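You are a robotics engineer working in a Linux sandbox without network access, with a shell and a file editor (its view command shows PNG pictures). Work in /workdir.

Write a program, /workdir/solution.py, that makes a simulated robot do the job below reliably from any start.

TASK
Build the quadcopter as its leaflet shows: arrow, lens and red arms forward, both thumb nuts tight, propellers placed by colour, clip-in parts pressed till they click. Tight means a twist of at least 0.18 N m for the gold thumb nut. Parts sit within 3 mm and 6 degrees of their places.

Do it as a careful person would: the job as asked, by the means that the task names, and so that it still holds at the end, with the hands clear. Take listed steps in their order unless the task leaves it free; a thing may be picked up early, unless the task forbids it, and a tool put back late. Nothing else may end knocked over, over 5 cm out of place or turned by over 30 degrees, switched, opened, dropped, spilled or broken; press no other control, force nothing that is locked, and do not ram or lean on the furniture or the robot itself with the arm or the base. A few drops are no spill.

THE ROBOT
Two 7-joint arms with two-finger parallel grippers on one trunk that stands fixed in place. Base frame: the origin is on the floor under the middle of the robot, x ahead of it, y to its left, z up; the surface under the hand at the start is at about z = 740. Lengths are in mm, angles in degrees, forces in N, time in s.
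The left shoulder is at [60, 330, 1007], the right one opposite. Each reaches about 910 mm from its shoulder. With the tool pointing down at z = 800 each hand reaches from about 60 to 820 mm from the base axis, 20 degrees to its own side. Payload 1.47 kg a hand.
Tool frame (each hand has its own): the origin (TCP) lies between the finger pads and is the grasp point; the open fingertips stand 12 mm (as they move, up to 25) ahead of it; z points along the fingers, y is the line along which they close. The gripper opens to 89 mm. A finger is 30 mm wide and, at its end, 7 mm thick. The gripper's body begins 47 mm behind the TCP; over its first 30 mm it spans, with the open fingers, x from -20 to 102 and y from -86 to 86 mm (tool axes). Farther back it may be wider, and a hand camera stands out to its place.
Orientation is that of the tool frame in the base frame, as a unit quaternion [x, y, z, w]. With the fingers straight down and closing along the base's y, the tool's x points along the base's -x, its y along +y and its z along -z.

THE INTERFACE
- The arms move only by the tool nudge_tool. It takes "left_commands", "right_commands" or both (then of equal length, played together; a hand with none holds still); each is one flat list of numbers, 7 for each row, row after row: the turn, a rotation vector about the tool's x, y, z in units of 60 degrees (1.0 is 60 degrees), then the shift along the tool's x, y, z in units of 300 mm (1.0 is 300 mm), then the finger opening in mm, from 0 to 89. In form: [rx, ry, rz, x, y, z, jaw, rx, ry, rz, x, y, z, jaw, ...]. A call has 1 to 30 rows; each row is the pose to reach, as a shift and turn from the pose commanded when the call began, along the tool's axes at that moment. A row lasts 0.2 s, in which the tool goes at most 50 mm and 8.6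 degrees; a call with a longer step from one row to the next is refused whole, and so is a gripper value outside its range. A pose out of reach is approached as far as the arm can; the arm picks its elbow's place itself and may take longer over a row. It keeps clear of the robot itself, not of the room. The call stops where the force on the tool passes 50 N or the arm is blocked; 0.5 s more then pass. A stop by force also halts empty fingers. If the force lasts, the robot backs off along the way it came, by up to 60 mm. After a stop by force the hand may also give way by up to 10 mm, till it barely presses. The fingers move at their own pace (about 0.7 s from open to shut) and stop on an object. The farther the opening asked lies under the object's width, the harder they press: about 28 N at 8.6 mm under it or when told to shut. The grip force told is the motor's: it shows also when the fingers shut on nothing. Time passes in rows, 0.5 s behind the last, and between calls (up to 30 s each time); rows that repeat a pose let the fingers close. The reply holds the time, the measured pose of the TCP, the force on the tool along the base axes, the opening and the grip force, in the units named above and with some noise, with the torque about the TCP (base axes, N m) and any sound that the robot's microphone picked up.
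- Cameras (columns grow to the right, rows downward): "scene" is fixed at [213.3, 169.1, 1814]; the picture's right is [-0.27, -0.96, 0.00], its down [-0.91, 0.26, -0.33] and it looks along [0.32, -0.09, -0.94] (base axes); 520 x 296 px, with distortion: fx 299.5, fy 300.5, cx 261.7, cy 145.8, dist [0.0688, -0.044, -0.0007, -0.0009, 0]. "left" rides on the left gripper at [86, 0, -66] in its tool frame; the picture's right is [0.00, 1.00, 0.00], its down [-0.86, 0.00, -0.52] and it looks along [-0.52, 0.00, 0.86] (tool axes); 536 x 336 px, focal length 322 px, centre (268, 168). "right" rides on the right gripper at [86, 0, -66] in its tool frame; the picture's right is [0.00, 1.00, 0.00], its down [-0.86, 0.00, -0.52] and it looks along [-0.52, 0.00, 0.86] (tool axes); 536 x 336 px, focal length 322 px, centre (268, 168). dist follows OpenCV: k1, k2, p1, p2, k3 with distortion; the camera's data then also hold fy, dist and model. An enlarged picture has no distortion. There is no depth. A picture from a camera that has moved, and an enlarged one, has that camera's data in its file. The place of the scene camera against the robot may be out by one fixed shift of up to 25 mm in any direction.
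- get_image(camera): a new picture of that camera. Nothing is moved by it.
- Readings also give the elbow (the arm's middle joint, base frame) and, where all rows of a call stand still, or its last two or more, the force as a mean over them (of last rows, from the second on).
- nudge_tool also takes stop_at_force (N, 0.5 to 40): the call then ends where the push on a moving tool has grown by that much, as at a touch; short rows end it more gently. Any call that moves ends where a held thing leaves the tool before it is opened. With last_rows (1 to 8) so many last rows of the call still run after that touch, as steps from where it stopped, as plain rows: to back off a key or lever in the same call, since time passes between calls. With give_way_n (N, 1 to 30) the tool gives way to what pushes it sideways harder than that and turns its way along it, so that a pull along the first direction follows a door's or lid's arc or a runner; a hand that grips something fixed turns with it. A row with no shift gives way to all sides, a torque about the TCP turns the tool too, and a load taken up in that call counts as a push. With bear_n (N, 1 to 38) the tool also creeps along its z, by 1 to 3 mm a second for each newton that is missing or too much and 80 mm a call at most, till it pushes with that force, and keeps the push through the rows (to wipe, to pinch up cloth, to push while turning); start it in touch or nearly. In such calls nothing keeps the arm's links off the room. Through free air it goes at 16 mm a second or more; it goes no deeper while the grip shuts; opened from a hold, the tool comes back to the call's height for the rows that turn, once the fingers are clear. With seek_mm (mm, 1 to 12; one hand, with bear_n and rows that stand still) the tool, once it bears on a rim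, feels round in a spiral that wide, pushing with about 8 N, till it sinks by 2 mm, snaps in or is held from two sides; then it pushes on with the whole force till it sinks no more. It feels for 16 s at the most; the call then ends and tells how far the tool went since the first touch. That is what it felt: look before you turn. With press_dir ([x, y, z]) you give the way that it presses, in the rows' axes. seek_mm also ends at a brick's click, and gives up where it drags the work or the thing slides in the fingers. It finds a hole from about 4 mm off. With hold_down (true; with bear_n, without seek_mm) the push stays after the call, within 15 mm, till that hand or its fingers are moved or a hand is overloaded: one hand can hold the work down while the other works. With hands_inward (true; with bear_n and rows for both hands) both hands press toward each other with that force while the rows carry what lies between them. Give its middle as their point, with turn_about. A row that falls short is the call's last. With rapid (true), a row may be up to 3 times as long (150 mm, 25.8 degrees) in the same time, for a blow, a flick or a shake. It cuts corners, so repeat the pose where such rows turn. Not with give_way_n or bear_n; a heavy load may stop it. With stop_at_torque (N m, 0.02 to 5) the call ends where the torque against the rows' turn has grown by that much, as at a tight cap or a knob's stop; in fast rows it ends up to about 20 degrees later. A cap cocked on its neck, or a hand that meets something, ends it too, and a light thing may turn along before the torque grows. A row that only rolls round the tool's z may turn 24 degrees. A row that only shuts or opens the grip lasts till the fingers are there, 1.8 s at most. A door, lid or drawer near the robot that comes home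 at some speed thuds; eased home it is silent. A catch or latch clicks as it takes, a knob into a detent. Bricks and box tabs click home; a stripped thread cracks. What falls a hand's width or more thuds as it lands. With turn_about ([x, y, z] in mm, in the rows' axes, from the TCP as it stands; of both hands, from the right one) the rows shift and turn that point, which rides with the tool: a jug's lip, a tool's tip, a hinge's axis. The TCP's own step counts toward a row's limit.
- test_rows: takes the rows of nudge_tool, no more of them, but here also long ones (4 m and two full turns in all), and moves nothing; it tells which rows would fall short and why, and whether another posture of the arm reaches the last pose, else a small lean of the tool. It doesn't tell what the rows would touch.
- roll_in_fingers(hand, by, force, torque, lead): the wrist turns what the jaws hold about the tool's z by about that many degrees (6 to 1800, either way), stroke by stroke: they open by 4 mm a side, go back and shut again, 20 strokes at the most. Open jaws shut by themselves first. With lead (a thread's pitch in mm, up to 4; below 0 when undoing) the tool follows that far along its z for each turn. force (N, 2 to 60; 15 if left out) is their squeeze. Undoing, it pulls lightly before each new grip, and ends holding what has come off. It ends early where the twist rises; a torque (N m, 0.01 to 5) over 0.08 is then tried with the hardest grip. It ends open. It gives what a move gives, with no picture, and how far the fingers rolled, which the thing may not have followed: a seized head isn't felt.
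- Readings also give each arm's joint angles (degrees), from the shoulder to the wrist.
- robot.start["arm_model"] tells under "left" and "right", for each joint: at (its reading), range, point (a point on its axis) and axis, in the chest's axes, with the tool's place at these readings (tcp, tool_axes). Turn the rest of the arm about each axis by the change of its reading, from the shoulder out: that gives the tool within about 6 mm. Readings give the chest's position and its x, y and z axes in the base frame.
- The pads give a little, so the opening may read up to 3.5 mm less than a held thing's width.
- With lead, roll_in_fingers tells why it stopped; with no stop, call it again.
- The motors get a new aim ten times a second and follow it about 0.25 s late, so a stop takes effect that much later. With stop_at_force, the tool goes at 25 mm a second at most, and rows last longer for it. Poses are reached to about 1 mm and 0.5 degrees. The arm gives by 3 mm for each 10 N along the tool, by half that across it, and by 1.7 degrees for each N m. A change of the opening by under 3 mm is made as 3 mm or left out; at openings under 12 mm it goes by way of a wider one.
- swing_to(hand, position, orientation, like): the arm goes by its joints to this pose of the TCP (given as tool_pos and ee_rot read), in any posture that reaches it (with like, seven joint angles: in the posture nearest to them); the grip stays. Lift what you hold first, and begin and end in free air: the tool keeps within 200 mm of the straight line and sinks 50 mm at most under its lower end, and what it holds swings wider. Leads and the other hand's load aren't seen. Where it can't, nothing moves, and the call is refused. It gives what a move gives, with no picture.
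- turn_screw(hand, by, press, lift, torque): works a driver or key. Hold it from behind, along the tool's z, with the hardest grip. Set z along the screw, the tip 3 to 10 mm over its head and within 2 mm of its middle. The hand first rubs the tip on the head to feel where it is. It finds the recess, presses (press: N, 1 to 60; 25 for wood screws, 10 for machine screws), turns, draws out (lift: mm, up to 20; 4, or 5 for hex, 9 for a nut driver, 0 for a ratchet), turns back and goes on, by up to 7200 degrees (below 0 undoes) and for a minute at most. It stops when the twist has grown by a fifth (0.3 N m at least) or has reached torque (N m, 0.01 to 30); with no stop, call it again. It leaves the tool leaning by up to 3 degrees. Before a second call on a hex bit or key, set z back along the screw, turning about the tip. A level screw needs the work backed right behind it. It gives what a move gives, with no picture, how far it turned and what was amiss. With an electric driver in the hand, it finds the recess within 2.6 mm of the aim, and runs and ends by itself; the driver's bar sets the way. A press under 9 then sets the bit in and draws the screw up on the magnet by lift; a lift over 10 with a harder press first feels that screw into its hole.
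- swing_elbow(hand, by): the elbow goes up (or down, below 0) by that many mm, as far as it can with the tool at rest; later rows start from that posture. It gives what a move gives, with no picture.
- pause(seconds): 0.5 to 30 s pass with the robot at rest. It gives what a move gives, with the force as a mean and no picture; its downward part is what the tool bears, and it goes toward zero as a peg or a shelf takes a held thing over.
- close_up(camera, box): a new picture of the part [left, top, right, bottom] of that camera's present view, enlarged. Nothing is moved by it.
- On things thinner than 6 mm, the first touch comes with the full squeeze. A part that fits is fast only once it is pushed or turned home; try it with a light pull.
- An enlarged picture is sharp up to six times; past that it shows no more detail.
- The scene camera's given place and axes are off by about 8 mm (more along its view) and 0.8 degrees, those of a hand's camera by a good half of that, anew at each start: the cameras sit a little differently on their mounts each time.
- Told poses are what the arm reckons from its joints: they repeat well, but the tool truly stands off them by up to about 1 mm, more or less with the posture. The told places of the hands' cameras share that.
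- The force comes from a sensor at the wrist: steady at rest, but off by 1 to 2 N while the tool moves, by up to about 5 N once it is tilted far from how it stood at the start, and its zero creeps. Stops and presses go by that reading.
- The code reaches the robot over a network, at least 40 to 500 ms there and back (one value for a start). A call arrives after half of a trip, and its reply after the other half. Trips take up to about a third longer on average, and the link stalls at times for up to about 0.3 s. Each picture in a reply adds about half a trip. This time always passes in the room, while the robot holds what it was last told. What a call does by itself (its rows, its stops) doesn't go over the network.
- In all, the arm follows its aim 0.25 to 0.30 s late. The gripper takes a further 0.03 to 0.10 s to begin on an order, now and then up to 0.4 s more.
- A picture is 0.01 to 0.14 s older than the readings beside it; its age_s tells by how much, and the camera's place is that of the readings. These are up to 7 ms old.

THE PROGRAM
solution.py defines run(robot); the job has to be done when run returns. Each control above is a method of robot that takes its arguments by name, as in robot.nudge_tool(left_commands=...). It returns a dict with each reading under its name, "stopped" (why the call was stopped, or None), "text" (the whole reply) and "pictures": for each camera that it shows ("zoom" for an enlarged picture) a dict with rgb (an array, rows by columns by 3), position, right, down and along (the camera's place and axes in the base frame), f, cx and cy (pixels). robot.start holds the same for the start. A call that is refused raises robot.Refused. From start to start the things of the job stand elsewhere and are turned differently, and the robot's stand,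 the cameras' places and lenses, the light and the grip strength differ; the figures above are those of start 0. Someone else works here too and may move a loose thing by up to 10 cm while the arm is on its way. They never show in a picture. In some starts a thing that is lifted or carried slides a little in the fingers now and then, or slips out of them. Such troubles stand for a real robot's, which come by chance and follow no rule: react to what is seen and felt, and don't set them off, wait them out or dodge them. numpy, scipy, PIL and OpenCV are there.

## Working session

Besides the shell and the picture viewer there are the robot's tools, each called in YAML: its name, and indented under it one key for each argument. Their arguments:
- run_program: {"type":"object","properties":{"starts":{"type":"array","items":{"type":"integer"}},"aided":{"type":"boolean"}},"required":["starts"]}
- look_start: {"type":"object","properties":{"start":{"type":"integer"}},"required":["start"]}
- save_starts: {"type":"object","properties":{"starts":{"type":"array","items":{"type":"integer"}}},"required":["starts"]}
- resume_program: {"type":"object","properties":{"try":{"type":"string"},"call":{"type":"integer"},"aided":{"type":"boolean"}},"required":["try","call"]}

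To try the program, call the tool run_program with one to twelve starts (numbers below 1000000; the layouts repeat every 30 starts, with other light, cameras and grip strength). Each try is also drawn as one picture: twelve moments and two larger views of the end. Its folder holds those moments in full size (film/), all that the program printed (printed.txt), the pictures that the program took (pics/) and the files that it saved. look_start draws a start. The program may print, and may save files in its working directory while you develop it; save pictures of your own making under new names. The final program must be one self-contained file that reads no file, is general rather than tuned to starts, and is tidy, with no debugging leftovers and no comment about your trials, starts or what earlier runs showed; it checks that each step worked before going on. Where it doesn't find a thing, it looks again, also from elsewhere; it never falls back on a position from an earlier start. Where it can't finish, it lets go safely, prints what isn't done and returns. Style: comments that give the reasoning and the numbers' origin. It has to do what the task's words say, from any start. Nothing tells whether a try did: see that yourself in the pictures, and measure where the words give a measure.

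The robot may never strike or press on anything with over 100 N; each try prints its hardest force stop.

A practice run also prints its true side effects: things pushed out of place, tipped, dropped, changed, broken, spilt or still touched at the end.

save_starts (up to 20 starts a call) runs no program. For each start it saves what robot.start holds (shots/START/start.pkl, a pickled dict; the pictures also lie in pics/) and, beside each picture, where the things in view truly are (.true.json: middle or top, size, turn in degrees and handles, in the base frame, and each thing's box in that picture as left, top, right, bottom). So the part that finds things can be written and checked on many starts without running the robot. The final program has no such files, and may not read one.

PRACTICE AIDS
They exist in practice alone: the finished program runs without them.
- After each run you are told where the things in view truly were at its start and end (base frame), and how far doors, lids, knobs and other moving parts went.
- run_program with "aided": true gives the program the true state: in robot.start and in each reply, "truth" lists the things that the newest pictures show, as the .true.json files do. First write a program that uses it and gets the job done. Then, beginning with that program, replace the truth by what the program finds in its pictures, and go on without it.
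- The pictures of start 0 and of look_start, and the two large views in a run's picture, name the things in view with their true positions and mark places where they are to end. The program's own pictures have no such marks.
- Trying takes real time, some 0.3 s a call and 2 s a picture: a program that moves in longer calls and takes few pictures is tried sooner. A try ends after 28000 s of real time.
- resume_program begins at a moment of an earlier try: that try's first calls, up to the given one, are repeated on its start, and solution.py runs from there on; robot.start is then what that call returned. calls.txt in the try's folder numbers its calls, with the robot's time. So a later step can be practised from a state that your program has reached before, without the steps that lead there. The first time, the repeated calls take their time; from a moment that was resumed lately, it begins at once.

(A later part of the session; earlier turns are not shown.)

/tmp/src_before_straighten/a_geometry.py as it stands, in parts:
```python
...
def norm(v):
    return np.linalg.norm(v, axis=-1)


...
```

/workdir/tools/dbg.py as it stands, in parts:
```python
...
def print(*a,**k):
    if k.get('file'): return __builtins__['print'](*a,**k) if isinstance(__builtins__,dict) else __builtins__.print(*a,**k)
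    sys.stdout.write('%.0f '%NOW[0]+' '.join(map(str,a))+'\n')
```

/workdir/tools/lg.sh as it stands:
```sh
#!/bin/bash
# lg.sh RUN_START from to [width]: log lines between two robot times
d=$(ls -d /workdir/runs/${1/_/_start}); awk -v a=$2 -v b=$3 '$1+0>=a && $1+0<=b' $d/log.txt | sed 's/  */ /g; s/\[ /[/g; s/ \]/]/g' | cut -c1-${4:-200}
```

run_program:
  starts: [254,265,226,227,228,229,230,231,232,233,234,236]

```text
start 254: the program ran to its end; ended at 1418 s after 717 calls; force stops 0; side effects: none; picture: runs/038_start254/film.png
truly, at the start (base frame, mm): quadcopter hub plate middle [674.0, 154.0, 764.0], turned 26.0 degrees; red motor arm middle [418.0, 243.0, 766.0], turned -147.0 degrees; red motor arm middle [684.0, 405.0, 779.0], turned 86.0 degrees; white motor arm middle [628.0, 409.0, 779.0], turned 86.0 degrees; white motor arm middle [740.0, 401.0, 779.0], turned 86.0 degrees; top plate middle [873.0, 413.0, 762.0], turned 35.0 degrees; orange push-on propeller middle [518.0, -201.0, 761.0], turned 1.0 degrees; green push-on propeller middle [618.0, -199.0, 761.0], turned 1.0 degrees; orange push-on propeller middle [668.0, -198.0, 761.0], turned 1.0 degrees; green push-on propeller middle [568.0, -200.0, 761.0], turned 1.0 degrees; flight controller middle [771.0, -376.0, 748.0], turned -176.0 degrees; gold thumb nut middle [742.0, -145.0, 759.0], turned -142.0 degrees; gold thumb nut middle [807.0, -278.0, 759.0], turned -179.0 degrees; clip-in battery middle [528.0, -25.0, 753.0], turned 90.0 degrees; nose camera middle [655.0, -43.0, 755.0], turned 63.0 degrees; gps mast middle [702.0, -407.0, 762.0], turned 89.0 degrees
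truly, at the end (base frame, mm): quadcopter hub plate middle [419.0, 16.0, 764.0], turned 21.0 degrees; red motor arm middle [459.0, 103.0, 771.0], turned 66.0 degrees; red motor arm middle [330.0, 53.0, 771.0], turned 156.0 degrees; white motor arm middle [381.0, -76.0, 771.0], turned -113.0 degrees; white motor arm middle [510.0, -26.0, 771.0], turned -23.0 degrees; top plate middle [419.0, 13.0, 780.0], turned -159.0 degrees; orange push-on propeller middle [480.0, 151.0, 799.0], turned -114.0 degrees; green push-on propeller middle [283.0, 74.0, 799.0], turned -23.0 degrees; orange push-on propeller middle [361.0, -124.0, 799.0], turned -113.0 degrees; green push-on propeller middle [558.0, -46.0, 799.0], turned -24.0 degrees; gold thumb nut middle [399.0, 65.0, 787.0], turned 179.0 degrees; gold thumb nut middle [440.0, -39.0, 787.0], turned -98.0 degrees; clip-in battery middle [419.0, 13.0, 789.0], turned -159.0 degrees; nose camera middle [385.0, 102.0, 766.0], turned 21.0 degrees; gps mast middle [451.0, -68.0, 794.0], turned 35.0 degrees; spares box right front ear middle [436.0, -734.0, 741.0], turned to -0.0 degrees (shut 90.0, open 0.0)
truly, parts that move: spares box right front ear turns from 90 (shut) to 0 (open) degrees: -0 at the start, -0 to -0 on the way, -0 at the end
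165 Trouble: the hub plate slipped out of the fingers.
1418 The quadcopter is built.

start 265: the program ran to its end; ended at 1416 s after 716 calls; force stops 0; side effects: none; picture: runs/038_start265/film.png
truly, at the start (base frame, mm): quadcopter hub plate middle [489.0, -97.0, 764.0], turned -91.0 degrees; red motor arm middle [490.0, 274.0, 771.0], turned -20.0 degrees; red motor arm middle [651.0, 248.0, 779.0], turned 85.0 degrees; white motor arm middle [595.0, 253.0, 779.0], turned 85.0 degrees; white motor arm middle [707.0, 243.0, 779.0], turned 85.0 degrees; top plate middle [863.0, 300.0, 756.0], turned 63.0 degrees; orange push-on propeller middle [450.0, -438.0, 749.0], turned -87.0 degrees; green push-on propeller middle [623.0, -385.0, 755.0], turned -177.0 degrees; orange push-on propeller middle [657.0, -375.0, 761.0], turned 0.0 degrees; green push-on propeller middle [557.0, -375.0, 761.0], turned 0.0 degrees; flight controller middle [706.0, -129.0, 748.0], turned 34.0 degrees; gold thumb nut middle [702.0, -411.0, 759.0], turned -5.0 degrees; gold thumb nut middle [657.0, -538.0, 751.0], turned 141.0 degrees; clip-in battery middle [675.0, -30.0, 753.0], turned 153.0 degrees; nose camera middle [877.0, -336.0, 755.0], turned -150.0 degrees; gps mast middle [878.0, -513.0, 762.0], turned 34.0 degrees
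truly, at the end (base frame, mm): quadcopter hub plate middle [418.0, 3.0, 764.0], turned 1.0 degrees; red motor arm middle [486.0, 70.0, 771.0], turned 45.0 degrees; red motor arm middle [348.0, 69.0, 771.0], turned 135.0 degrees; white motor arm middle [350.0, -69.0, 771.0], turned -133.0 degrees; white motor arm middle [488.0, -68.0, 771.0], turned -45.0 degrees; top plate middle [418.0, 1.0, 780.0], turned 1.0 degrees; orange push-on propeller middle [314.0, -107.0, 799.0], turned -134.0 degrees; green push-on propeller middle [525.0, -105.0, 799.0], turned -46.0 degrees; orange push-on propeller middle [523.0, 107.0, 799.0], turned 46.0 degrees; green push-on propeller middle [312.0, 106.0, 799.0], turned 135.0 degrees; gold thumb nut middle [418.0, -55.0, 787.0], turned -8.0 degrees; gold thumb nut middle [417.0, 57.0, 787.0], turned 149.0 degrees; clip-in battery middle [418.0, 1.0, 789.0], turned -179.0 degrees; nose camera middle [417.0, 96.0, 766.0], turned 1.0 degrees; gps mast middle [419.0, -86.0, 794.0], turned 32.0 degrees; ball bearing middle [527.0, 520.0, 761.0], turned 90.0 degrees
truly, parts that move: spares box inner wall turns from 90 (shut) to 0 (open) degrees: -0 at the start, -0 to -0 on the way, -0 at the end
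311 Trouble: the white arm slipped out of the fingers.
1416 The quadcopter is built.

start 226: the program ran to its end; ended at 1361 s after 635 calls; force stops 0; side effects: none; picture: runs/038_start226/film.png
truly, at the start (base frame, mm): quadcopter hub plate middle [576.0, -2.0, 764.0], turned -7.0 degrees; red motor arm middle [347.0, 196.0, 775.0], turned -164.0 degrees; red motor arm middle [547.0, 249.0, 779.0], turned 84.0 degrees; white motor arm middle [491.0, 255.0, 779.0], turned 84.0 degrees; white motor arm middle [603.0, 243.0, 779.0], turned 84.0 degrees; top plate middle [745.0, 288.0, 759.0], turned -166.0 degrees; orange push-on propeller middle [426.0, -278.0, 747.0], turned 25.0 degrees; green push-on propeller middle [607.0, -325.0, 761.0], turned 0.0 degrees; orange push-on propeller middle [657.0, -198.0, 747.0], turned 76.0 degrees; green push-on propeller middle [557.0, -325.0, 761.0], turned 0.0 degrees; flight controller middle [785.0, -322.0, 756.0], turned 5.0 degrees; gold thumb nut middle [727.0, -277.0, 759.0], turned 174.0 degrees; gold thumb nut middle [712.0, -385.0, 759.0], turned 90.0 degrees; clip-in battery middle [928.0, -336.0, 753.0], turned -16.0 degrees; nose camera middle [854.0, -323.0, 755.0], turned -147.0 degrees; gps mast middle [728.0, -463.0, 754.0], turned -113.0 degrees
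truly, at the end (base frame, mm): quadcopter hub plate middle [421.0, -17.0, 764.0], turned -1.0 degrees; red motor arm middle [491.0, 48.0, 771.0], turned 44.0 degrees; red motor arm middle [352.0, 50.0, 771.0], turned 135.0 degrees; white motor arm middle [351.0, -89.0, 771.0], turned -136.0 degrees; white motor arm middle [488.0, -90.0, 771.0], turned -46.0 degrees; top plate middle [420.0, -20.0, 780.0], turned 179.0 degrees; orange push-on propeller middle [528.0, 84.0, 799.0], turned 44.0 degrees; green push-on propeller middle [524.0, -127.0, 799.0], turned -47.0 degrees; orange push-on propeller middle [313.0, -125.0, 799.0], turned 44.0 degrees; green push-on propeller middle [315.0, 87.0, 799.0], turned -44.0 degrees; gold thumb nut middle [421.0, 36.0, 787.0], turned 110.0 degrees; clip-in battery middle [420.0, -20.0, 789.0], turned 179.0 degrees; nose camera middle [422.0, 75.0, 766.0], turned -1.0 degrees; gps mast middle [419.0, -107.0, 794.0], turned 18.0 degrees; copper-wound stator middle [604.0, 493.0, 759.0], turned -90.0 degrees; motor parts board middle [617.0, 525.0, 752.0], turned -90.0 degrees
952 Trouble: the fingers didn't close on the battery as they should.
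1361 The quadcopter is built.

start 227: the program ran to its end; ended at 1200 s after 582 calls; force stops 0; side effects: none; picture: runs/038_start227/film.png
truly, at the start (base frame, mm): quadcopter hub plate middle [628.0, 201.0, 764.0], turned 97.0 degrees; red motor arm middle [467.0, 491.0, 779.0], turned 105.0 degrees; red motor arm middle [584.0, 445.0, 779.0], turned 86.0 degrees; white motor arm middle [604.0, 315.0, 766.0], turned -5.0 degrees; white motor arm middle [650.0, 435.0, 779.0], turned 94.0 degrees; top plate middle [794.0, 481.0, 757.0], turned -6.0 degrees; orange push-on propeller middle [436.0, -120.0, 747.0], turned -46.0 degrees; green push-on propeller middle [607.0, -175.0, 761.0], turned 0.0 degrees; orange push-on propeller middle [657.0, -175.0, 761.0], turned 0.0 degrees; green push-on propeller middle [557.0, -175.0, 761.0], turned 0.0 degrees; flight controller middle [485.0, -242.0, 756.0], turned -7.0 degrees; gold thumb nut middle [705.0, -141.0, 759.0], turned -136.0 degrees; gold thumb nut middle [712.0, -235.0, 759.0], turned 90.0 degrees; clip-in battery middle [479.0, 12.0, 753.0], turned -166.0 degrees; nose camera middle [621.0, 87.0, 755.0], turned 24.0 degrees; gps mast middle [667.0, -355.0, 762.0], turned -126.0 degrees
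truly, at the end (base frame, mm): quadcopter hub plate middle [359.0, 80.0, 764.0], turned -15.0 degrees; red motor arm middle [310.0, 162.0, 771.0], turned 120.0 degrees; red motor arm middle [443.0, 125.0, 771.0], turned 29.0 degrees; white motor arm middle [272.0, 30.0, 771.0], turned -152.0 degrees; white motor arm middle [406.0, -7.0, 771.0], turned -61.0 degrees; top plate middle [358.0, 77.0, 780.0], turned -15.0 degrees; orange push-on propeller middle [489.0, 151.0, 799.0], turned 29.0 degrees; green push-on propeller middle [283.0, 207.0, 799.0], turned -59.0 degrees; orange push-on propeller middle [227.0, 5.0, 799.0], turned 28.0 degrees; green push-on propeller middle [431.0, -53.0, 799.0], turned -62.0 degrees; gold thumb nut middle [373.0, 132.0, 787.0], turned -174.0 degrees; gold thumb nut middle [343.0, 24.0, 787.0], turned 126.0 degrees; clip-in battery middle [358.0, 77.0, 790.0], turned 164.0 degrees; nose camera middle [383.0, 169.0, 766.0], turned -15.0 degrees; gps mast middle [335.0, -6.0, 794.0], turned -56.0 degrees; spares box right front ear middle [386.0, -684.0, 741.0], turned to -0.0 degrees (shut 90.0, open 0.0)
truly, parts that move: spares box right front ear turns from 90 (shut) to 0 (open) degrees: -0 at the start, -0 to -0 on the way, -0 at the end
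962 Trouble: the fingers didn't close on the nose camera as they should.
1200 The quadcopter is built.

start 228: the program ran to its end; ended at 1813 s after 949 calls; force stops 0; side effects: none; picture: runs/038_start228/film.png
truly, at the start (base frame, mm): quadcopter hub plate middle [485.0, 4.0, 764.0], turned 64.0 degrees; red motor arm middle [428.0, 200.0, 766.0], turned -103.0 degrees; red motor arm middle [676.0, 294.0, 779.0], turned 90.0 degrees; white motor arm middle [558.0, 306.0, 779.0], turned 120.0 degrees; white motor arm middle [732.0, 294.0, 779.0], turned 90.0 degrees; top plate middle [888.0, 351.0, 757.0], turned -10.0 degrees; orange push-on propeller middle [427.0, -285.0, 748.0], turned -71.0 degrees; green push-on propeller middle [581.0, -325.0, 757.0], turned -166.0 degrees; orange push-on propeller middle [657.0, -325.0, 761.0], turned 0.0 degrees; green push-on propeller middle [502.0, -216.0, 747.0], turned -86.0 degrees; flight controller middle [637.0, -467.0, 748.0], turned -144.0 degrees; gold thumb nut middle [726.0, -291.0, 759.0], turned -132.0 degrees; gold thumb nut middle [729.0, -373.0, 759.0], turned 174.0 degrees; clip-in battery middle [724.0, -516.0, 753.0], turned 170.0 degrees; nose camera middle [863.0, -281.0, 755.0], turned 79.0 degrees; gps mast middle [886.0, -381.0, 762.0], turned -121.0 degrees
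truly, at the end (base frame, mm): quadcopter hub plate middle [409.0, -35.0, 764.0], turned 17.0 degrees; red motor arm middle [456.0, 48.0, 771.0], turned 62.0 degrees; red motor arm middle [323.0, 9.0, 771.0], turned 152.0 degrees; white motor arm middle [364.0, -124.0, 771.0], turned -118.0 degrees; white motor arm middle [496.0, -85.0, 771.0], turned -29.0 degrees; top plate middle [409.0, -37.0, 780.0], turned 17.0 degrees; orange push-on propeller middle [480.0, 94.0, 799.0], turned -118.0 degrees; green push-on propeller middle [541.0, -110.0, 798.0], turned 151.0 degrees; orange push-on propeller middle [339.0, -170.0, 799.0], turned -119.0 degrees; green push-on propeller middle [277.0, 33.0, 799.0], turned -27.0 degrees; gold thumb nut middle [426.0, -91.0, 787.0], turned -78.0 degrees; gold thumb nut middle [393.0, 16.0, 787.0], turned -144.0 degrees; clip-in battery middle [409.0, -37.0, 790.0], turned 18.0 degrees; nose camera middle [382.0, 53.0, 766.0], turned 17.0 degrees; gps mast middle [435.0, -121.0, 794.0], turned 47.0 degrees; copper-wound stator middle [604.0, 493.0, 759.0], turned -90.0 degrees
277 Trouble: the white arm no longer lies as it did.
424 Trouble: something lies where the top plate was to be put down.
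1332 Trouble: the fingers didn't close on the nose camera as they should.
1593 Trouble: the rear left propeller isn't on its seat.
1812 The quadcopter is built.

start 229: the program ran to its end; ended at 1271 s after 669 calls; force stops 0; side effects: none; picture: runs/038_start229/film.png
truly, at the start (base frame, mm): quadcopter hub plate middle [381.0, 27.0, 764.0], turned -175.0 degrees; red motor arm middle [571.0, 304.0, 779.0], turned 85.0 degrees; white motor arm middle [515.0, 309.0, 779.0], turned 85.0 degrees; white motor arm middle [637.0, 248.0, 776.0], turned 94.0 degrees; top plate middle [768.0, 271.0, 760.0], turned 79.0 degrees; orange push-on propeller middle [471.0, -355.0, 761.0], turned -4.0 degrees; green push-on propeller middle [571.0, -361.0, 761.0], turned -4.0 degrees; orange push-on propeller middle [621.0, -364.0, 761.0], turned -4.0 degrees; green push-on propeller middle [521.0, -358.0, 761.0], turned -4.0 degrees; flight controller middle [540.0, -84.0, 748.0], turned -76.0 degrees; gold thumb nut middle [867.0, -323.0, 751.0], turned -29.0 degrees; gold thumb nut middle [686.0, -395.0, 759.0], turned 64.0 degrees; clip-in battery middle [663.0, -74.0, 753.0], turned 135.0 degrees; nose camera middle [720.0, -179.0, 755.0], turned 23.0 degrees; gps mast middle [861.0, -414.0, 754.0], turned -14.0 degrees; propeller board middle [611.0, -364.0, 754.0], turned -94.0 degrees
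truly, at the end (base frame, mm): quadcopter hub plate middle [392.0, -20.0, 764.0], turned 166.0 degrees; red motor arm middle [310.0, -69.0, 771.0], turned -148.0 degrees; red motor arm middle [444.0, -102.0, 771.0], turned -58.0 degrees; white motor arm middle [477.0, 32.0, 771.0], turned 30.0 degrees; white motor arm middle [342.0, 66.0, 771.0], turned 121.0 degrees; top plate middle [393.0, -18.0, 780.0], turned -14.0 degrees; orange push-on propeller middle [522.0, 58.0, 799.0], turned 30.0 degrees; green push-on propeller middle [472.0, -146.0, 799.0], turned -59.0 degrees; orange push-on propeller middle [265.0, -96.0, 799.0], turned 32.0 degrees; green push-on propeller middle [316.0, 110.0, 799.0], turned -58.0 degrees; gold thumb nut middle [406.0, 36.0, 787.0], turned -128.0 degrees; gold thumb nut middle [379.0, -72.0, 787.0], turned 62.0 degrees; clip-in battery middle [393.0, -18.0, 789.0], turned 166.0 degrees; nose camera middle [370.0, -110.0, 766.0], turned 166.0 degrees; gps mast middle [414.0, 67.0, 794.0], turned 34.0 degrees; ball bearing middle [527.0, 570.0, 761.0], turned 90.0 degrees
truly, parts that move: spares box right front ear turns from 90 (shut) to 0 (open) degrees: -0 at the start, -0 to -0 on the way, -0 at the end; spares box front wall turns from 90 (shut) to 0 (open) degrees: -0 at the start, -0 to -0 on the way, -0 at the end
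578 Trouble: the fingers didn't close on the thumb nut as they should.
1271 The quadcopter is built.

start 230: the program ran to its end; ended at 1264 s after 630 calls; force stops 0; side effects: none; picture: runs/038_start230/film.png
truly, at the start (base frame, mm): quadcopter hub plate middle [618.0, 86.0, 764.0], turned 93.0 degrees; red motor arm middle [439.0, 206.0, 766.0], turned 162.0 degrees; red motor arm middle [643.0, 298.0, 779.0], turned 94.0 degrees; white motor arm middle [587.0, 294.0, 779.0], turned 94.0 degrees; white motor arm middle [699.0, 302.0, 779.0], turned 94.0 degrees; top plate middle [827.0, 337.0, 762.0], turned 53.0 degrees; orange push-on propeller middle [417.0, -321.0, 748.0], turned 94.0 degrees; green push-on propeller middle [589.0, -360.0, 761.0], turned -11.0 degrees; orange push-on propeller middle [661.0, -193.0, 747.0], turned -98.0 degrees; green push-on propeller middle [551.0, -382.0, 755.0], turned 169.0 degrees; flight controller middle [609.0, -84.0, 748.0], turned -157.0 degrees; gold thumb nut middle [691.0, -381.0, 759.0], turned 79.0 degrees; gold thumb nut middle [680.0, -438.0, 759.0], turned 79.0 degrees; clip-in battery middle [904.0, -348.0, 753.0], turned -156.0 degrees; nose camera middle [704.0, -133.0, 755.0], turned -132.0 degrees; gps mast middle [722.0, -47.0, 762.0], turned 7.0 degrees
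truly, at the end (base frame, mm): quadcopter hub plate middle [417.0, 2.0, 764.0], turned 0.0 degrees; red motor arm middle [486.0, 69.0, 771.0], turned 45.0 degrees; red motor arm middle [348.0, 69.0, 771.0], turned 135.0 degrees; white motor arm middle [349.0, -70.0, 771.0], turned -135.0 degrees; white motor arm middle [487.0, -70.0, 771.0], turned -46.0 degrees; top plate middle [417.0, 0.0, 780.0], turned 0.0 degrees; orange push-on propeller middle [523.0, 106.0, 799.0], turned 45.0 degrees; green push-on propeller middle [311.0, 106.0, 799.0], turned -45.0 degrees; orange push-on propeller middle [312.0, -106.0, 799.0], turned -135.0 degrees; green push-on propeller middle [523.0, -107.0, 799.0], turned 133.0 degrees; gold thumb nut middle [417.0, 56.0, 787.0], turned 63.0 degrees; gold thumb nut middle [418.0, -56.0, 787.0], turned 155.0 degrees; clip-in battery middle [417.0, 0.0, 789.0], turned 0.0 degrees; nose camera middle [417.0, 95.0, 766.0], turned 0.0 degrees; gps mast middle [418.0, -87.0, 794.0], turned 28.0 degrees; ball bearing middle [527.0, 570.0, 761.0], turned 90.0 degrees
1264 The quadcopter is built.

start 231: the program ran to its end; ended at 1687 s after 716 calls; force stops 0; side effects: none; picture: runs/038_start231/film.png
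truly, at the start (base frame, mm): quadcopter hub plate middle [449.0, -106.0, 764.0], turned -7.0 degrees; red motor arm middle [558.0, 304.0, 771.0], turned -18.0 degrees; red motor arm middle [735.0, 312.0, 779.0], turned 101.0 degrees; white motor arm middle [680.0, 302.0, 779.0], turned 101.0 degrees; white motor arm middle [790.0, 323.0, 779.0], turned 101.0 degrees; top plate middle [710.0, 26.0, 747.0], turned 179.0 degrees; orange push-on propeller middle [487.0, -334.0, 747.0], turned 6.0 degrees; green push-on propeller middle [657.0, -325.0, 761.0], turned 0.0 degrees; orange push-on propeller middle [707.0, -325.0, 761.0], turned 0.0 degrees; green push-on propeller middle [592.0, -252.0, 756.0], turned 18.0 degrees; flight controller middle [539.0, -391.0, 756.0], turned 30.0 degrees; gold thumb nut middle [783.0, -378.0, 759.0], turned -72.0 degrees; gold thumb nut middle [786.0, -452.0, 751.0], turned -92.0 degrees; clip-in battery middle [793.0, -137.0, 753.0], turned -8.0 degrees; nose camera middle [723.0, -488.0, 755.0], turned -22.0 degrees; gps mast middle [710.0, -143.0, 762.0], turned 140.0 degrees
truly, at the end (base frame, mm): quadcopter hub plate middle [434.0, 3.0, 764.0], turned 2.0 degrees; red motor arm middle [501.0, 71.0, 771.0], turned 46.0 degrees; red motor arm middle [362.0, 67.0, 771.0], turned 137.0 degrees; white motor arm middle [367.0, -70.0, 771.0], turned -134.0 degrees; white motor arm middle [505.0, -66.0, 771.0], turned -43.0 degrees; top plate middle [433.0, 0.0, 780.0], turned -178.0 degrees; orange push-on propeller middle [536.0, 109.0, 799.0], turned 47.0 degrees; green push-on propeller middle [543.0, -102.0, 799.0], turned -44.0 degrees; orange push-on propeller middle [331.0, -108.0, 799.0], turned -134.0 degrees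; green push-on propeller middle [324.0, 102.0, 799.0], turned 138.0 degrees; gold thumb nut middle [436.0, -56.0, 787.0], turned -70.0 degrees; gold thumb nut middle [432.0, 56.0, 787.0], turned -72.0 degrees; clip-in battery middle [433.0, 0.0, 789.0], turned 2.0 degrees; nose camera middle [430.0, 95.0, 766.0], turned 2.0 degrees; gps mast middle [437.0, -86.0, 794.0], turned -52.0 degrees; ball bearing middle [577.0, 570.0, 761.0], turned 90.0 degrees
truly, parts that move: spares box right front ear turns from 90 (shut) to 0 (open) degrees: -0 at the start, -0 to -0 on the way, -0 at the end
1687 The quadcopter is built.

start 232: the program ran to its end; ended at 1965 s after 1029 calls; force stops 0; side effects: none; picture: runs/038_start232/film.png
truly, at the start (base frame, mm): quadcopter hub plate middle [543.0, 91.0, 764.0], turned 98.0 degrees; red motor arm middle [439.0, 402.0, 766.0], turned -22.0 degrees; red motor arm middle [699.0, 386.0, 779.0], turned 94.0 degrees; white motor arm middle [648.0, 402.0, 779.0], turned 94.0 degrees; white motor arm middle [759.0, 410.0, 779.0], turned 94.0 degrees; top plate middle [913.0, 457.0, 758.0], turned -79.0 degrees; orange push-on propeller middle [499.0, -261.0, 748.0], turned -81.0 degrees; green push-on propeller middle [668.0, -266.0, 755.0], turned -5.0 degrees; orange push-on propeller middle [707.0, -225.0, 761.0], turned 0.0 degrees; green push-on propeller middle [607.0, -225.0, 761.0], turned 0.0 degrees; flight controller middle [857.0, -218.0, 756.0], turned -106.0 degrees; gold thumb nut middle [748.0, -303.0, 759.0], turned -174.0 degrees; gold thumb nut middle [654.0, -396.0, 751.0], turned -59.0 degrees; clip-in battery middle [765.0, 227.0, 753.0], turned 31.0 degrees; nose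 camera middle [733.0, 81.0, 755.0], turned 93.0 degrees; gps mast middle [580.0, -81.0, 754.0], turned 111.0 degrees
truly, at the end (base frame, mm): quadcopter hub plate middle [407.0, -37.0, 764.0], turned -14.0 degrees; red motor arm middle [490.0, 11.0, 771.0], turned 31.0 degrees; red motor arm middle [356.0, 44.0, 771.0], turned 121.0 degrees; white motor arm middle [458.0, -122.0, 771.0], turned -58.0 degrees; white motor arm middle [324.0, -90.0, 771.0], turned -148.0 degrees; top plate middle [406.0, -39.0, 780.0], turned 166.0 degrees; orange push-on propeller middle [279.0, -118.0, 799.0], turned 32.0 degrees; green push-on propeller middle [486.0, -166.0, 799.0], turned -60.0 degrees; orange push-on propeller middle [535.0, 38.0, 799.0], turned 31.0 degrees; green push-on propeller middle [329.0, 89.0, 799.0], turned -58.0 degrees; flight controller middle [407.0, -39.0, 759.0], turned -14.0 degrees; gold thumb nut middle [393.0, -94.0, 787.0], turned -129.0 degrees; gold thumb nut middle [420.0, 15.0, 787.0], turned -57.0 degrees; clip-in battery middle [406.0, -39.0, 789.0], turned -14.0 degrees; nose camera middle [429.0, 53.0, 766.0], turned -14.0 degrees; gps mast middle [386.0, -124.0, 794.0], turned 43.0 degrees
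312 Trouble: the white arm slipped out of the fingers.
487 Trouble: the fingers didn't close on the top plate as they should.
526 Trouble: the top plate slipped out of the fingers.
1965 The quadcopter is built.

start 233: the program ran to its end; ended at 1258 s after 610 calls; force stops 0; side effects: none; picture: runs/038_start233/film.png
truly, at the start (base frame, mm): quadcopter hub plate middle [561.0, 144.0, 764.0], turned -176.0 degrees; red motor arm middle [359.0, 269.0, 766.0], turned 123.0 degrees; red motor arm middle [663.0, 395.0, 779.0], turned 92.0 degrees; white motor arm middle [586.0, 362.0, 774.0], turned -65.0 degrees; white motor arm middle [719.0, 396.0, 779.0], turned 92.0 degrees; top plate middle [867.0, 462.0, 756.0], turned 34.0 degrees; orange push-on propeller middle [507.0, -225.0, 761.0], turned 0.0 degrees; green push-on propeller middle [607.0, -225.0, 761.0], turned 0.0 degrees; orange push-on propeller middle [657.0, -225.0, 761.0], turned 0.0 degrees; green push-on propeller middle [557.0, -225.0, 761.0], turned 0.0 degrees; flight controller middle [575.0, -86.0, 748.0], turned -118.0 degrees; gold thumb nut middle [712.0, -227.0, 759.0], turned 90.0 degrees; gold thumb nut middle [752.0, -389.0, 751.0], turned 15.0 degrees; clip-in battery middle [712.0, 17.0, 753.0], turned 77.0 degrees; nose camera middle [645.0, -347.0, 755.0], turned 15.0 degrees; gps mast middle [750.0, -68.0, 762.0], turned 91.0 degrees
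truly, at the end (base frame, mm): quadcopter hub plate middle [340.0, -4.0, 764.0], turned -180.0 degrees; red motor arm middle [272.0, -71.0, 771.0], turned -135.0 degrees; red motor arm middle [409.0, -70.0, 771.0], turned -45.0 degrees; white motor arm middle [271.0, 67.0, 771.0], turned 136.0 degrees; white motor arm middle [409.0, 68.0, 771.0], turned 46.0 degrees; top plate middle [340.0, -1.0, 780.0], turned -180.0 degrees; orange push-on propeller middle [235.0, -108.0, 799.0], turned 46.0 degrees; green push-on propeller middle [446.0, -107.0, 799.0], turned -46.0 degrees; orange push-on propeller middle [446.0, 105.0, 799.0], turned 45.0 degrees; green push-on propeller middle [233.0, 103.0, 799.0], turned -43.0 degrees; gold thumb nut middle [340.0, 55.0, 787.0], turned 124.0 degrees; gold thumb nut middle [340.0, -57.0, 787.0], turned 25.0 degrees; clip-in battery middle [340.0, -1.0, 790.0], turned 0.0 degrees; nose camera middle [341.0, -96.0, 766.0], turned -179.0 degrees; gps mast middle [340.0, 86.0, 794.0], turned 68.0 degrees; spares box right front ear middle [386.0, -734.0, 741.0], turned to -0.0 degrees (shut 90.0, open 0.0)
truly, parts that move: spares box inner wall turns from 90 (shut) to 0 (open) degrees: -0 at the start, -0 to -0 on the way, -0 at the end; spares box right front ear turns from 90 (shut) to 0 (open) degrees: -0 at the start, -0 to -0 on the way, -0 at the end
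289 Trouble: the white arm slipped out of the fingers.
902 Trouble: the battery slipped out of the fingers.
1258 The quadcopter is built.

start 234: the program ran to its end; ended at 1878 s after 847 calls; force stops 0; side effects: none; picture: runs/038_start234/film.png
truly, at the start (base frame, mm): quadcopter hub plate middle [522.0, 15.0, 764.0], turned 114.0 degrees; red motor arm middle [525.0, 174.0, 766.0], turned 148.0 degrees; red motor arm middle [601.0, 335.0, 779.0], turned 91.0 degrees; white motor arm middle [545.0, 335.0, 779.0], turned 91.0 degrees; white motor arm middle [657.0, 336.0, 779.0], turned 91.0 degrees; top plate middle [802.0, 402.0, 758.0], turned -4.0 degrees; orange push-on propeller middle [532.0, -322.0, 761.0], turned 5.0 degrees; green push-on propeller middle [631.0, -313.0, 761.0], turned 5.0 degrees; orange push-on propeller middle [681.0, -308.0, 761.0], turned 5.0 degrees; green push-on propeller middle [581.0, -317.0, 761.0], turned 5.0 degrees; flight controller middle [725.0, -49.0, 748.0], turned 34.0 degrees; gold thumb nut middle [699.0, -158.0, 751.0], turned 119.0 degrees; gold thumb nut middle [726.0, -333.0, 759.0], turned -45.0 degrees; clip-in battery middle [406.0, -156.0, 753.0], turned 20.0 degrees; nose camera middle [678.0, 54.0, 755.0], turned -51.0 degrees; gps mast middle [572.0, -135.0, 762.0], turned -5.0 degrees
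truly, at the end (base frame, mm): quadcopter hub plate middle [333.0, 17.0, 764.0], turned 178.0 degrees; red motor arm middle [263.0, -48.0, 771.0], turned -136.0 degrees; red motor arm middle [401.0, -51.0, 771.0], turned -46.0 degrees; white motor arm middle [405.0, 87.0, 771.0], turned 43.0 degrees; white motor arm middle [267.0, 91.0, 771.0], turned 133.0 degrees; top plate middle [334.0, 19.0, 780.0], turned -2.0 degrees; orange push-on propeller middle [226.0, -84.0, 799.0], turned -136.0 degrees; green push-on propeller middle [232.0, 129.0, 799.0], turned 134.0 degrees; orange push-on propeller middle [443.0, 123.0, 799.0], turned -137.0 degrees; green push-on propeller middle [437.0, -89.0, 799.0], turned 133.0 degrees; gold thumb nut middle [332.0, -36.0, 787.0], turned 86.0 degrees; gold thumb nut middle [335.0, 76.0, 787.0], turned -15.0 degrees; clip-in battery middle [333.0, 19.0, 789.0], turned -2.0 degrees; nose camera middle [330.0, -75.0, 766.0], turned 178.0 degrees; gps mast middle [336.0, 107.0, 794.0], turned 6.0 degrees; blue speed controller middle [497.0, -650.0, 748.0], turned -6.0 degrees
152 Trouble: the flight controller slipped out of the fingers.
196 Trouble: the flight controller isn't where it was seen.
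281 Trouble: the flight controller isn't where it was seen.
343 Trouble: the flight controller slipped out of the fingers.
661 Trouble: the top plate no longer lies as it did.
1878 The quadcopter is built.

start 236: the program ran to its end; ended at 1445 s after 775 calls; force stops 0; side effects: none; picture: runs/038_start236/film.png
truly, at the start (base frame, mm): quadcopter hub plate middle [585.0, 0.0, 764.0], turned 79.0 degrees; red motor arm middle [466.0, 250.0, 772.0], turned 89.0 degrees; red motor arm middle [575.0, 338.0, 779.0], turned 95.0 degrees; white motor arm middle [519.0, 333.0, 779.0], turned 95.0 degrees; white motor arm middle [631.0, 344.0, 779.0], turned 95.0 degrees; top plate middle [753.0, 360.0, 763.0], turned -80.0 degrees; orange push-on propeller middle [451.0, -168.0, 749.0], turned -30.0 degrees; green push-on propeller middle [607.0, -225.0, 761.0], turned 0.0 degrees; orange push-on propeller middle [657.0, -225.0, 761.0], turned 0.0 degrees; green push-on propeller middle [557.0, -225.0, 761.0], turned 0.0 degrees; flight controller middle [717.0, -208.0, 756.0], turned -91.0 degrees; gold thumb nut middle [755.0, -40.0, 751.0], turned 166.0 degrees; gold thumb nut middle [725.0, -257.0, 759.0], turned -166.0 degrees; clip-in battery middle [674.0, -388.0, 753.0], turned 105.0 degrees; nose camera middle [776.0, -391.0, 755.0], turned 57.0 degrees; gps mast middle [896.0, -253.0, 762.0], turned -76.0 degrees
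truly, at the end (base frame, mm): quadcopter hub plate middle [359.0, 41.0, 764.0], turned -14.0 degrees; red motor arm middle [308.0, 122.0, 771.0], turned 121.0 degrees; red motor arm middle [442.0, 89.0, 771.0], turned 31.0 degrees; white motor arm middle [274.0, -12.0, 771.0], turned -149.0 degrees; white motor arm middle [409.0, -45.0, 771.0], turned -59.0 degrees; top plate middle [358.0, 38.0, 780.0], turned 166.0 degrees; orange push-on propeller middle [229.0, -38.0, 799.0], turned 28.0 degrees; green push-on propeller middle [436.0, -89.0, 799.0], turned -59.0 degrees; orange push-on propeller middle [487.0, 116.0, 799.0], turned 30.0 degrees; gold thumb nut middle [344.0, -16.0, 787.0], turned -29.0 degrees; gold thumb nut middle [372.0, 93.0, 787.0], turned -177.0 degrees; clip-in battery middle [358.0, 38.0, 790.0], turned 166.0 degrees; nose camera middle [381.0, 131.0, 766.0], turned -14.0 degrees; gps mast middle [337.0, -46.0, 794.0], turned 56.0 degrees; spares box right front ear middle [386.0, -734.0, 741.0], turned to -0.0 degrees (shut 90.0, open 0.0); blue speed controller middle [497.0, -600.0, 748.0], turned -6.0 degrees
truly, parts that move: spares box right front ear turns from 90 (shut) to 0 (open) degrees: -0 at the start, -0 to -0 on the way, -0 at the end
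131 Trouble: the hub plate slipped out of the fingers.
167 Trouble: the hub plate slipped out of the fingers.
701 Trouble: the thumb nut slipped out of the fingers.
730 Trouble: the thumb nut isn't where it was seen.
793 Trouble: no thumb nut is in sight.
1445 The quadcopter is built.
```

```bash
cd /workdir; cat > tools/ends.py <<'E'
import numpy as np,sys
def check(name,yaw,plate,parts):
    """parts: kind -> list of xy; errors vs nominal seats after a best rigid fit of hub-fixed parts"""
    N={'nut':[(0,56),(0,-56)],'cam':[(0,94.95)],'mast':[(0,-87)],'red':[(68.6,68.6),(-68.6,68.6)],'white':[(68.6,-68.6),(-68.6,-68.6)],'or':[(106.07,106.07),(-106.07,-106.07)],'gr':[(-106.07,106.07),(106.07,-106.07)]}
    d=np.array(parts['cam'][0])-parts['mast'][0]; a=(np.arctan2(d[1],d[0])-np.pi/2); y=np.radians(yaw); a=y+((a-y+np.pi)%(2*np.pi)-np.pi)*0.6
    R=np.array([[np.cos(a),-np.sin(a)],[np.sin(a),np.cos(a)]])
    print(name,' '.join('%s %s'%(k,[round(float(min(np.linalg.norm((np.array(p)-plate)@R-n) for n in N[k])),1) for p in v]) for k,v in parts.items()))
for l in open(sys.argv[1]):
    v=l.split('|'); P=lambda s:np.array(s.split(),float).reshape(-1,2)
    check(v[0],float(v[1]),P(v[2])[0],dict(zip(('red','white','or','gr','nut','cam','mast'),map(P,v[3:]))))
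E
cat > /tmp/e38.txt <<'E'
254|21|419 13|459 103 330 53|381 -76 510 -26|480 151 361 -124|283 74 558 -46|399 65 440 -39|385 102|451 -68
265|1|418 1|486 70 348 69|350 -69 488 -68|314 -107 523 107|525 -105 312 106|418 -55 417 57|417 96|419 -86
226|-1|420 -20|491 48 352 50|351 -89 488 -90|528 84 313 -125|524 -127 315 87|421 36|422 75|419 -107
227|-15|358 77|310 162 443 125|272 30 406 -7|489 151 227 5|283 207 431 -53|373 132 343 24|383 169|335 -6
228|17|409 -37|456 48 323 9|364 -124 496 -85|480 94 339 -170|541 -110 277 33|426 -91 393 16|382 53|435 -121
229|166|393 -18|310 -69 444 -102|477 32 342 66|522 58 265 -96|472 -146 316 110|406 36 379 -72|370 -110|414 67
230|0|417 0|486 69 348 69|349 -70 487 -70|523 106 312 -106|311 106 523 -107|417 56 418 -56|417 95|418 -87
231|2|433 0|501 71 362 67|367 -70 505 -66|536 109 331 -108|543 -102 324 102|436 -56 432 56|430 95|437 -86
232|-14|406 -39|490 11 356 44|458 -122 324 -90|279 -118 535 38|486 -166 329 89|393 -94 420 15|429 53|386 -124
233|-180|340 -1|272 -71 409 -70|271 67 409 68|235 -108 446 105|446 -107 233 103|340 55 340 -57|341 -96|340 86
234|178|334 19|263 -48 401 -51|405 87 267 91|226 -84 443 123|232 129 437 -89|332 -36 335 76|330 -75|336 107
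236|-14|358 38|308 122 442 89|274 -12 409 -45|229 -38 487 116|436 -89|344 -16 372 93|381 131|337 -46
E
python3 tools/ends.py /tmp/e38.txt; for s in 254 265 226 227 228 229 230 231 232 233 234 236; do echo -n "$s: "; grep -h "ASKEW\|turn_back\|straighten(" runs/038_start$s/log.txt | sed 's/  */ /g; s/front right arm//; s/front left arm//; s/rear left arm//; s/rear right arm//; s/ASKEW //' | awk '{ if ($0 ~ /turn_back/) {tb++; s=""} else if ($0 ~ /straighten/) { if (n++) printf "[%dTB%s] ", tb, s; tb=0; s=""} else s=s" "$2 } END {printf "[%dTB%s]", tb, s}'; echo " nuts: $(grep -h roll_in runs/038_start$s/log.txt | grep -c 'torque asked') clicks: $(grep -c 'heard: snap' runs/038_start$s/log.txt) pops: $(grep -c 'heard.*pop' runs/038_start$s/log.txt)"; done
```

```text
254 red [1.5, 0.8] white [1.3, 2.3] or [0.9, 2.7] gr [1.2, 2.5] nut [0.3, 0.8] cam [0.5] mast [0.7]
265 red [0.6, 0.6] white [0.6, 1.4] or [0.8, 1.5] gr [1.5, 1.5] nut [0.8, 0.2] cam [0.3] mast [0.2]
226 red [1.4, 0.6] white [1.7, 0.6] or [0.3, 1.1] gr [0.9, 1.1] nut [0.1] cam [0.4] mast [0.5]
227 red [0.8, 0.8] white [2.2, 0.3] or [1.0, 2.7] gr [0.5, 1.6] nut [1.0, 1.1] cam [0.4] mast [1.0]
228 red [1.5, 0.5] white [1.5, 2.8] or [1.5, 0.8] gr [2.5, 0.6] nut [0.8, 0.7] cam [1.1] mast [1.0]
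229 red [1.0, 1.3] white [0.9, 1.3] or [1.4, 0.9] gr [1.8, 0.6] nut [0.6, 0.6] cam [0.2] mast [0.6]
230 red [0.7, 0.7] white [1.2, 2.0] or [0.5, 0.8] gr [0.5, 1.3] nut [0.2, 0.8] cam [0.3] mast [0.7]
231 red [2.0, 1.0] white [1.1, 0.9] or [1.3, 1.9] gr [0.1, 0.9] nut [0.9, 1.1] cam [0.5] mast [1.2]
232 red [1.1, 0.3] white [1.7, 1.2] or [1.8, 1.0] gr [2.6, 0.8] nut [0.7, 0.8] cam [0.4] mast [0.9]
233 red [1.2, 0.7] white [0.4, 0.7] or [0.9, 0.5] gr [0.5, 1.8] nut [0.2, 0.2] cam [0.7] mast [0.3]
234 red [0.8, 1.2] white [1.8, 1.4] or [1.7, 1.7] gr [0.6, 1.7] nut [1.0, 1.4] cam [1.2] mast [1.4]
236 red [0.9, 1.3] white [0.9, 1.0] or [1.4, 0.8] gr [1.7] nut [0.6, 0.8] cam [0.9] mast [0.4]
254: [0TB -0.8 -0.6 0.2 -0.3] [5TB -0.3 -0.7 0.1 -0.3] [0TB -1.2 -1.4 0.4 -0.2] [0TB -0.8 -1.7 1.0 0.7] nuts: 2 clicks: 8 pops: 0
265: [1TB -1.1 0.2 1.1 -0.0] [2TB -1.4 -1.4 1.1 -0.1] [0TB -0.9 -1.4 1.4 -1.1] [0TB -0.7 -1.0 1.6 -1.0] nuts: 2 clicks: 8 pops: 0
226: [0TB -0.4 -0.5 1.4 -0.4] [1TB -0.7 1.0 0.8 -0.6] [0TB -0.7 1.1 0.9 -0.8] [0TB -0.7 0.6 0.5 -1.2] nuts: 2 clicks: 8 pops: 0
227: [0TB 0.0 -0.2 -0.0 0.2] [0TB -1.2 0.5 -0.8 0.6] [0TB -1.0 1.1 -2.2 -0.9] [0TB -1.1 0.8 -2.2 -0.9] nuts: 2 clicks: 8 pops: 0
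228: [0TB -0.4 -1.0 0.6 0.0] [3TB -1.2 -0.3 -0.8 -0.4] [1TB -0.4 0.1 0.1 -2.1] [0TB -0.5 -0.1 -0.2 -2.2] nuts: 2 clicks: 8 pops: 0
229: [0TB -0.5 -0.3 0.3 0.5] [0TB 0.1 1.0 -1.0 -0.5] [3TB 0.8 1.3 -2.1 -0.4] [0TB 0.7 1.3 -2.2 -0.9] nuts: 2 clicks: 8 pops: 0
230: [0TB -0.2 0.1 0.9 -0.6] [1TB -1.1 -0.9 -0.5 0.7] [0TB -1.2 -1.0 -0.4 -1.9] [0TB -1.1 -0.6 -0.3 -1.9] nuts: 2 clicks: 8 pops: 0
231: [0TB -0.3 -0.7 0.2 0.3] [7TB -1.0 -0.0 -1.1 -0.6] [0TB -1.0 0.1 -1.0 0.2] [0TB -1.0 -0.3 -1.4 -0.3] nuts: 2 clicks: 8 pops: 0
232: [0TB -1.3 0.1 0.5 0.4] [10TB -0.9 -1.1 1.7 0.4] [2TB -0.6 -0.8 2.2 1.4] [2TB -0.5 -0.7 1.7 2.1] nuts: 2 clicks: 8 pops: 0
233: [0TB 0.6 -0.3 -0.4 0.7] [0TB 1.1 0.2 -0.5 1.1] [0TB 1.0 0.2 0.5 1.8] [0TB 0.8 0.1 0.3 1.4] nuts: 2 clicks: 8 pops: 0
234: [2TB 1.1 1.1 -1.2 0.2] [5TB 1.5 1.2 0.9 -0.1] [0TB 1.5 1.7 1.1 -0.2] [0TB 1.5 1.2 0.5 -1.0] nuts: 2 clicks: 8 pops: 0
236: [0TB 0.2 -0.2 0.7 0.1] [0TB -0.3 -0.1 -0.6 1.4] [0TB -0.6 0.0 -0.7 1.8] [0TB -0.5 0.0 -0.3 1.5] nuts: 2 clicks: 8 pops: 0
```

```bash
cd /workdir; f() { echo "== $1"; bash tools/lg.sh 038_$1 $2 $3 190 | grep -v "stock\|grip(\|from_under\|recognise\|empty_hands\|look_again" | tail -${4:-7}; }; f 226 935 952; f 227 945 962; f 228 395 424 9; f 228 1318 1332 6; f 228 1560 1593 12; f 229 565 578 6; f 232 470 487 6
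```

```text
== 226
 937 fit battery [93, 94] 0.74/441 d[1.6 -0.4 -0.9] r[-1.6 -2.9 -0.8] 
 937 relay(battery@[928.4 -337.6 739.1] y-17 t2) -> Pick(right w68 mid[0. 0. 17.] lean40 inpart38 roll-5 spare8 cost4.4) skew12 1.3s
 937 take(Pick(right w68 mid[0. 0. 17.] lean40 inpart38 roll-5 spare8 cost4.4) skew12, [2]) #369
 945 fit battery [95] 0.76/215 d[0.6 0.3 0.5] r[-0.1 2.1 0.3] 
 945 fit battery [93, 94, 95] 0.66/578 d[0.3 0. -1.8] r[0.3 -0. 0.] 
 952 TROUBLE the fingers didn't close on the battery as they should in grip 
== 227
 951 fit nose camera [91, 92] 0.94/256 d[-0.8 0.1 -0.9] r[-0.3 0.4 -0.6] 
 951 take(Pick(right w26 mid[0. 0. 21.] lean2 inpart0 roll78 spare8 cost1.0), [2]) #408
 954 fit nose camera [93] 0.98/129 d[0.1 0.4 -0.4] r[0.8 0.6 -0.2] 
 954 fit nose camera [91, 92, 93] 0.94/380 d[-0.3 -0.2 0.1] r[-0.4 0. 0.1] 
 962 TROUBLE the fingers didn't close on the nose camera as they should in grip 
== 228
 402 fit top plate [73, 74] 0.76/1088 d[-0.5 -0.3 1.7] r[-0.1 -0.9 -0.] 
 402 relay(top plate@[887.2 350.4 750.2] y-10 t11) -> Pick(left w75 mid[0. 0. 9.] lean26 inpart38 roll-13 spare8 cost5.0) 
 402 take(Pick(left w75 mid[0. 0. 9.] lean26 inpart38 roll-13 spare8 cost5.0), [2]) #241
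 408 fit top plate [75] 0.97/758 d[-0. 0.4 0.9] r[-0.1 -0.1 -0.] 
 408 fit top plate [73, 74, 75] 0.82/1808 d[0.1 -0.3 -0.9] r[-0. 0.2 -0.] 
 416 fit top plate [76] 0.98/554 d[1.4 0. 0.6] r[0. -0.1 0.1] 
 416 put_down(left, [370. 240. 739.6] y-90 t0) #249
 424 TROUBLE something lies where the top plate was to be put down in put_down 
== 228
1326 fit nose camera [158] 0.91/130 d[-0.4 -0.5 0.4] r[0.8 1.4 -0.5] 
1326 fit nose camera [156, 157, 158] 0.66/276 d[0.3 0.6 -0.4] r[-0.6 -1.1 0.5] 
1329 #622 nudge_tool the right forearm leant on something, up to 22 N F [-0.6 0.1 -0.3] open 32.4
1330 #623 nudge_tool the right forearm leant on something, up to 19 N F [-0.2 0. 0.] open 35.2
1332 #624 nudge_tool the right forearm leant on something, up to 16 N F [-0.3 0.2 -0.3] open 35.2
1332 TROUBLE the fingers didn't close on the nose camera as they should in grip 
== 228
1564 fit orange propeller [198] 0.87/165 d[0.4 -0. -0.3] r[-0. 0.1 -0.] 
1564 insert(right, rear left propeller) #770
1568 fit orange propeller [199] 0.20/40 d[0.2 0.4 -0.3] r[0.3 -0.2 -2.4] 
1568 fit quad [199] 0.79/289 d[-0.2 0.2 0.] r[0.1 -0.1 -0.7] 
1568 fit white arm [199] 0.83/218 d[-0.4 -0.4 0.] r[-0.1 0. 0.1] 
1586 PUSH 2.8:0 2.7:3 2.5:8 2.4:9 2.4:14 2.3:17 2.3:18 2.3:22 2.3:25 2.3:28 2.3:30 2.3:35 2.4:13 
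1593 fit quad [200, 201] 0.73/729 d[-0.3 1. -0.4] r[0.2 0. 0.3] 
1593 fit orange propeller [200, 201] 0.17/116 d[0.1 -0.4 1.2] r[0.1 0. 0.2] 
1593 fit orange propeller [200, 201] 0.17/112 d[0. -0.2 -1.3] r[0.2 0.5 0.1] 
1593 fit orange propeller [200, 201] 0.12/77 d[1.5 -0.1 -0.4] r[-0.6 1.4 1.7] 
1593 TROUBLE the rear left propeller isn't on its seat in mount 
== 229
 565 fit thumb nut [67, 68] 0.40/84 d[2.4 0.5 -3.8] r[-9.4 -4.3 2.7] 
 565 take(Pick(right w26 mid[0. 0. 16.9] lean22 inpart22 roll-1 spare8 cost2.3), [2]) #272
 571 fit thumb nut [69] 0.71/68 d[-0.5 0.6 -0.3] r[-0.2 0.8 -0.] 
 571 fit thumb nut [67, 68, 69] 0.70/213 d[0.4 -0.6 0.4] r[-0.1 -0.7 -0.1] 
 578 TROUBLE the fingers didn't close on the thumb nut as they should in grip 
== 232
 470 locate(top plate@[390.7 259.8 740.] y30 t0, left) #284
 476 fit top plate [81, 82] 0.81/1309 d[-0.1 -0.1 0.1] r[0.1 0.3 -0.2] 
 476 take(Pick(left w41 mid[0. 0. 9.] lean0 inpart0 roll-48 spare8 cost1.0), [2]) #289
 480 fit top plate [83] 0.84/666 d[-0. 0.1 -0.2] r[0.1 -0. 0.1] 
 480 fit top plate [81, 82, 83] 0.82/1976 d[0. -0.1 0.1] r[-0.1 0. -0.1] 
 487 TROUBLE the fingers didn't close on the top plate as they should in grip 
```

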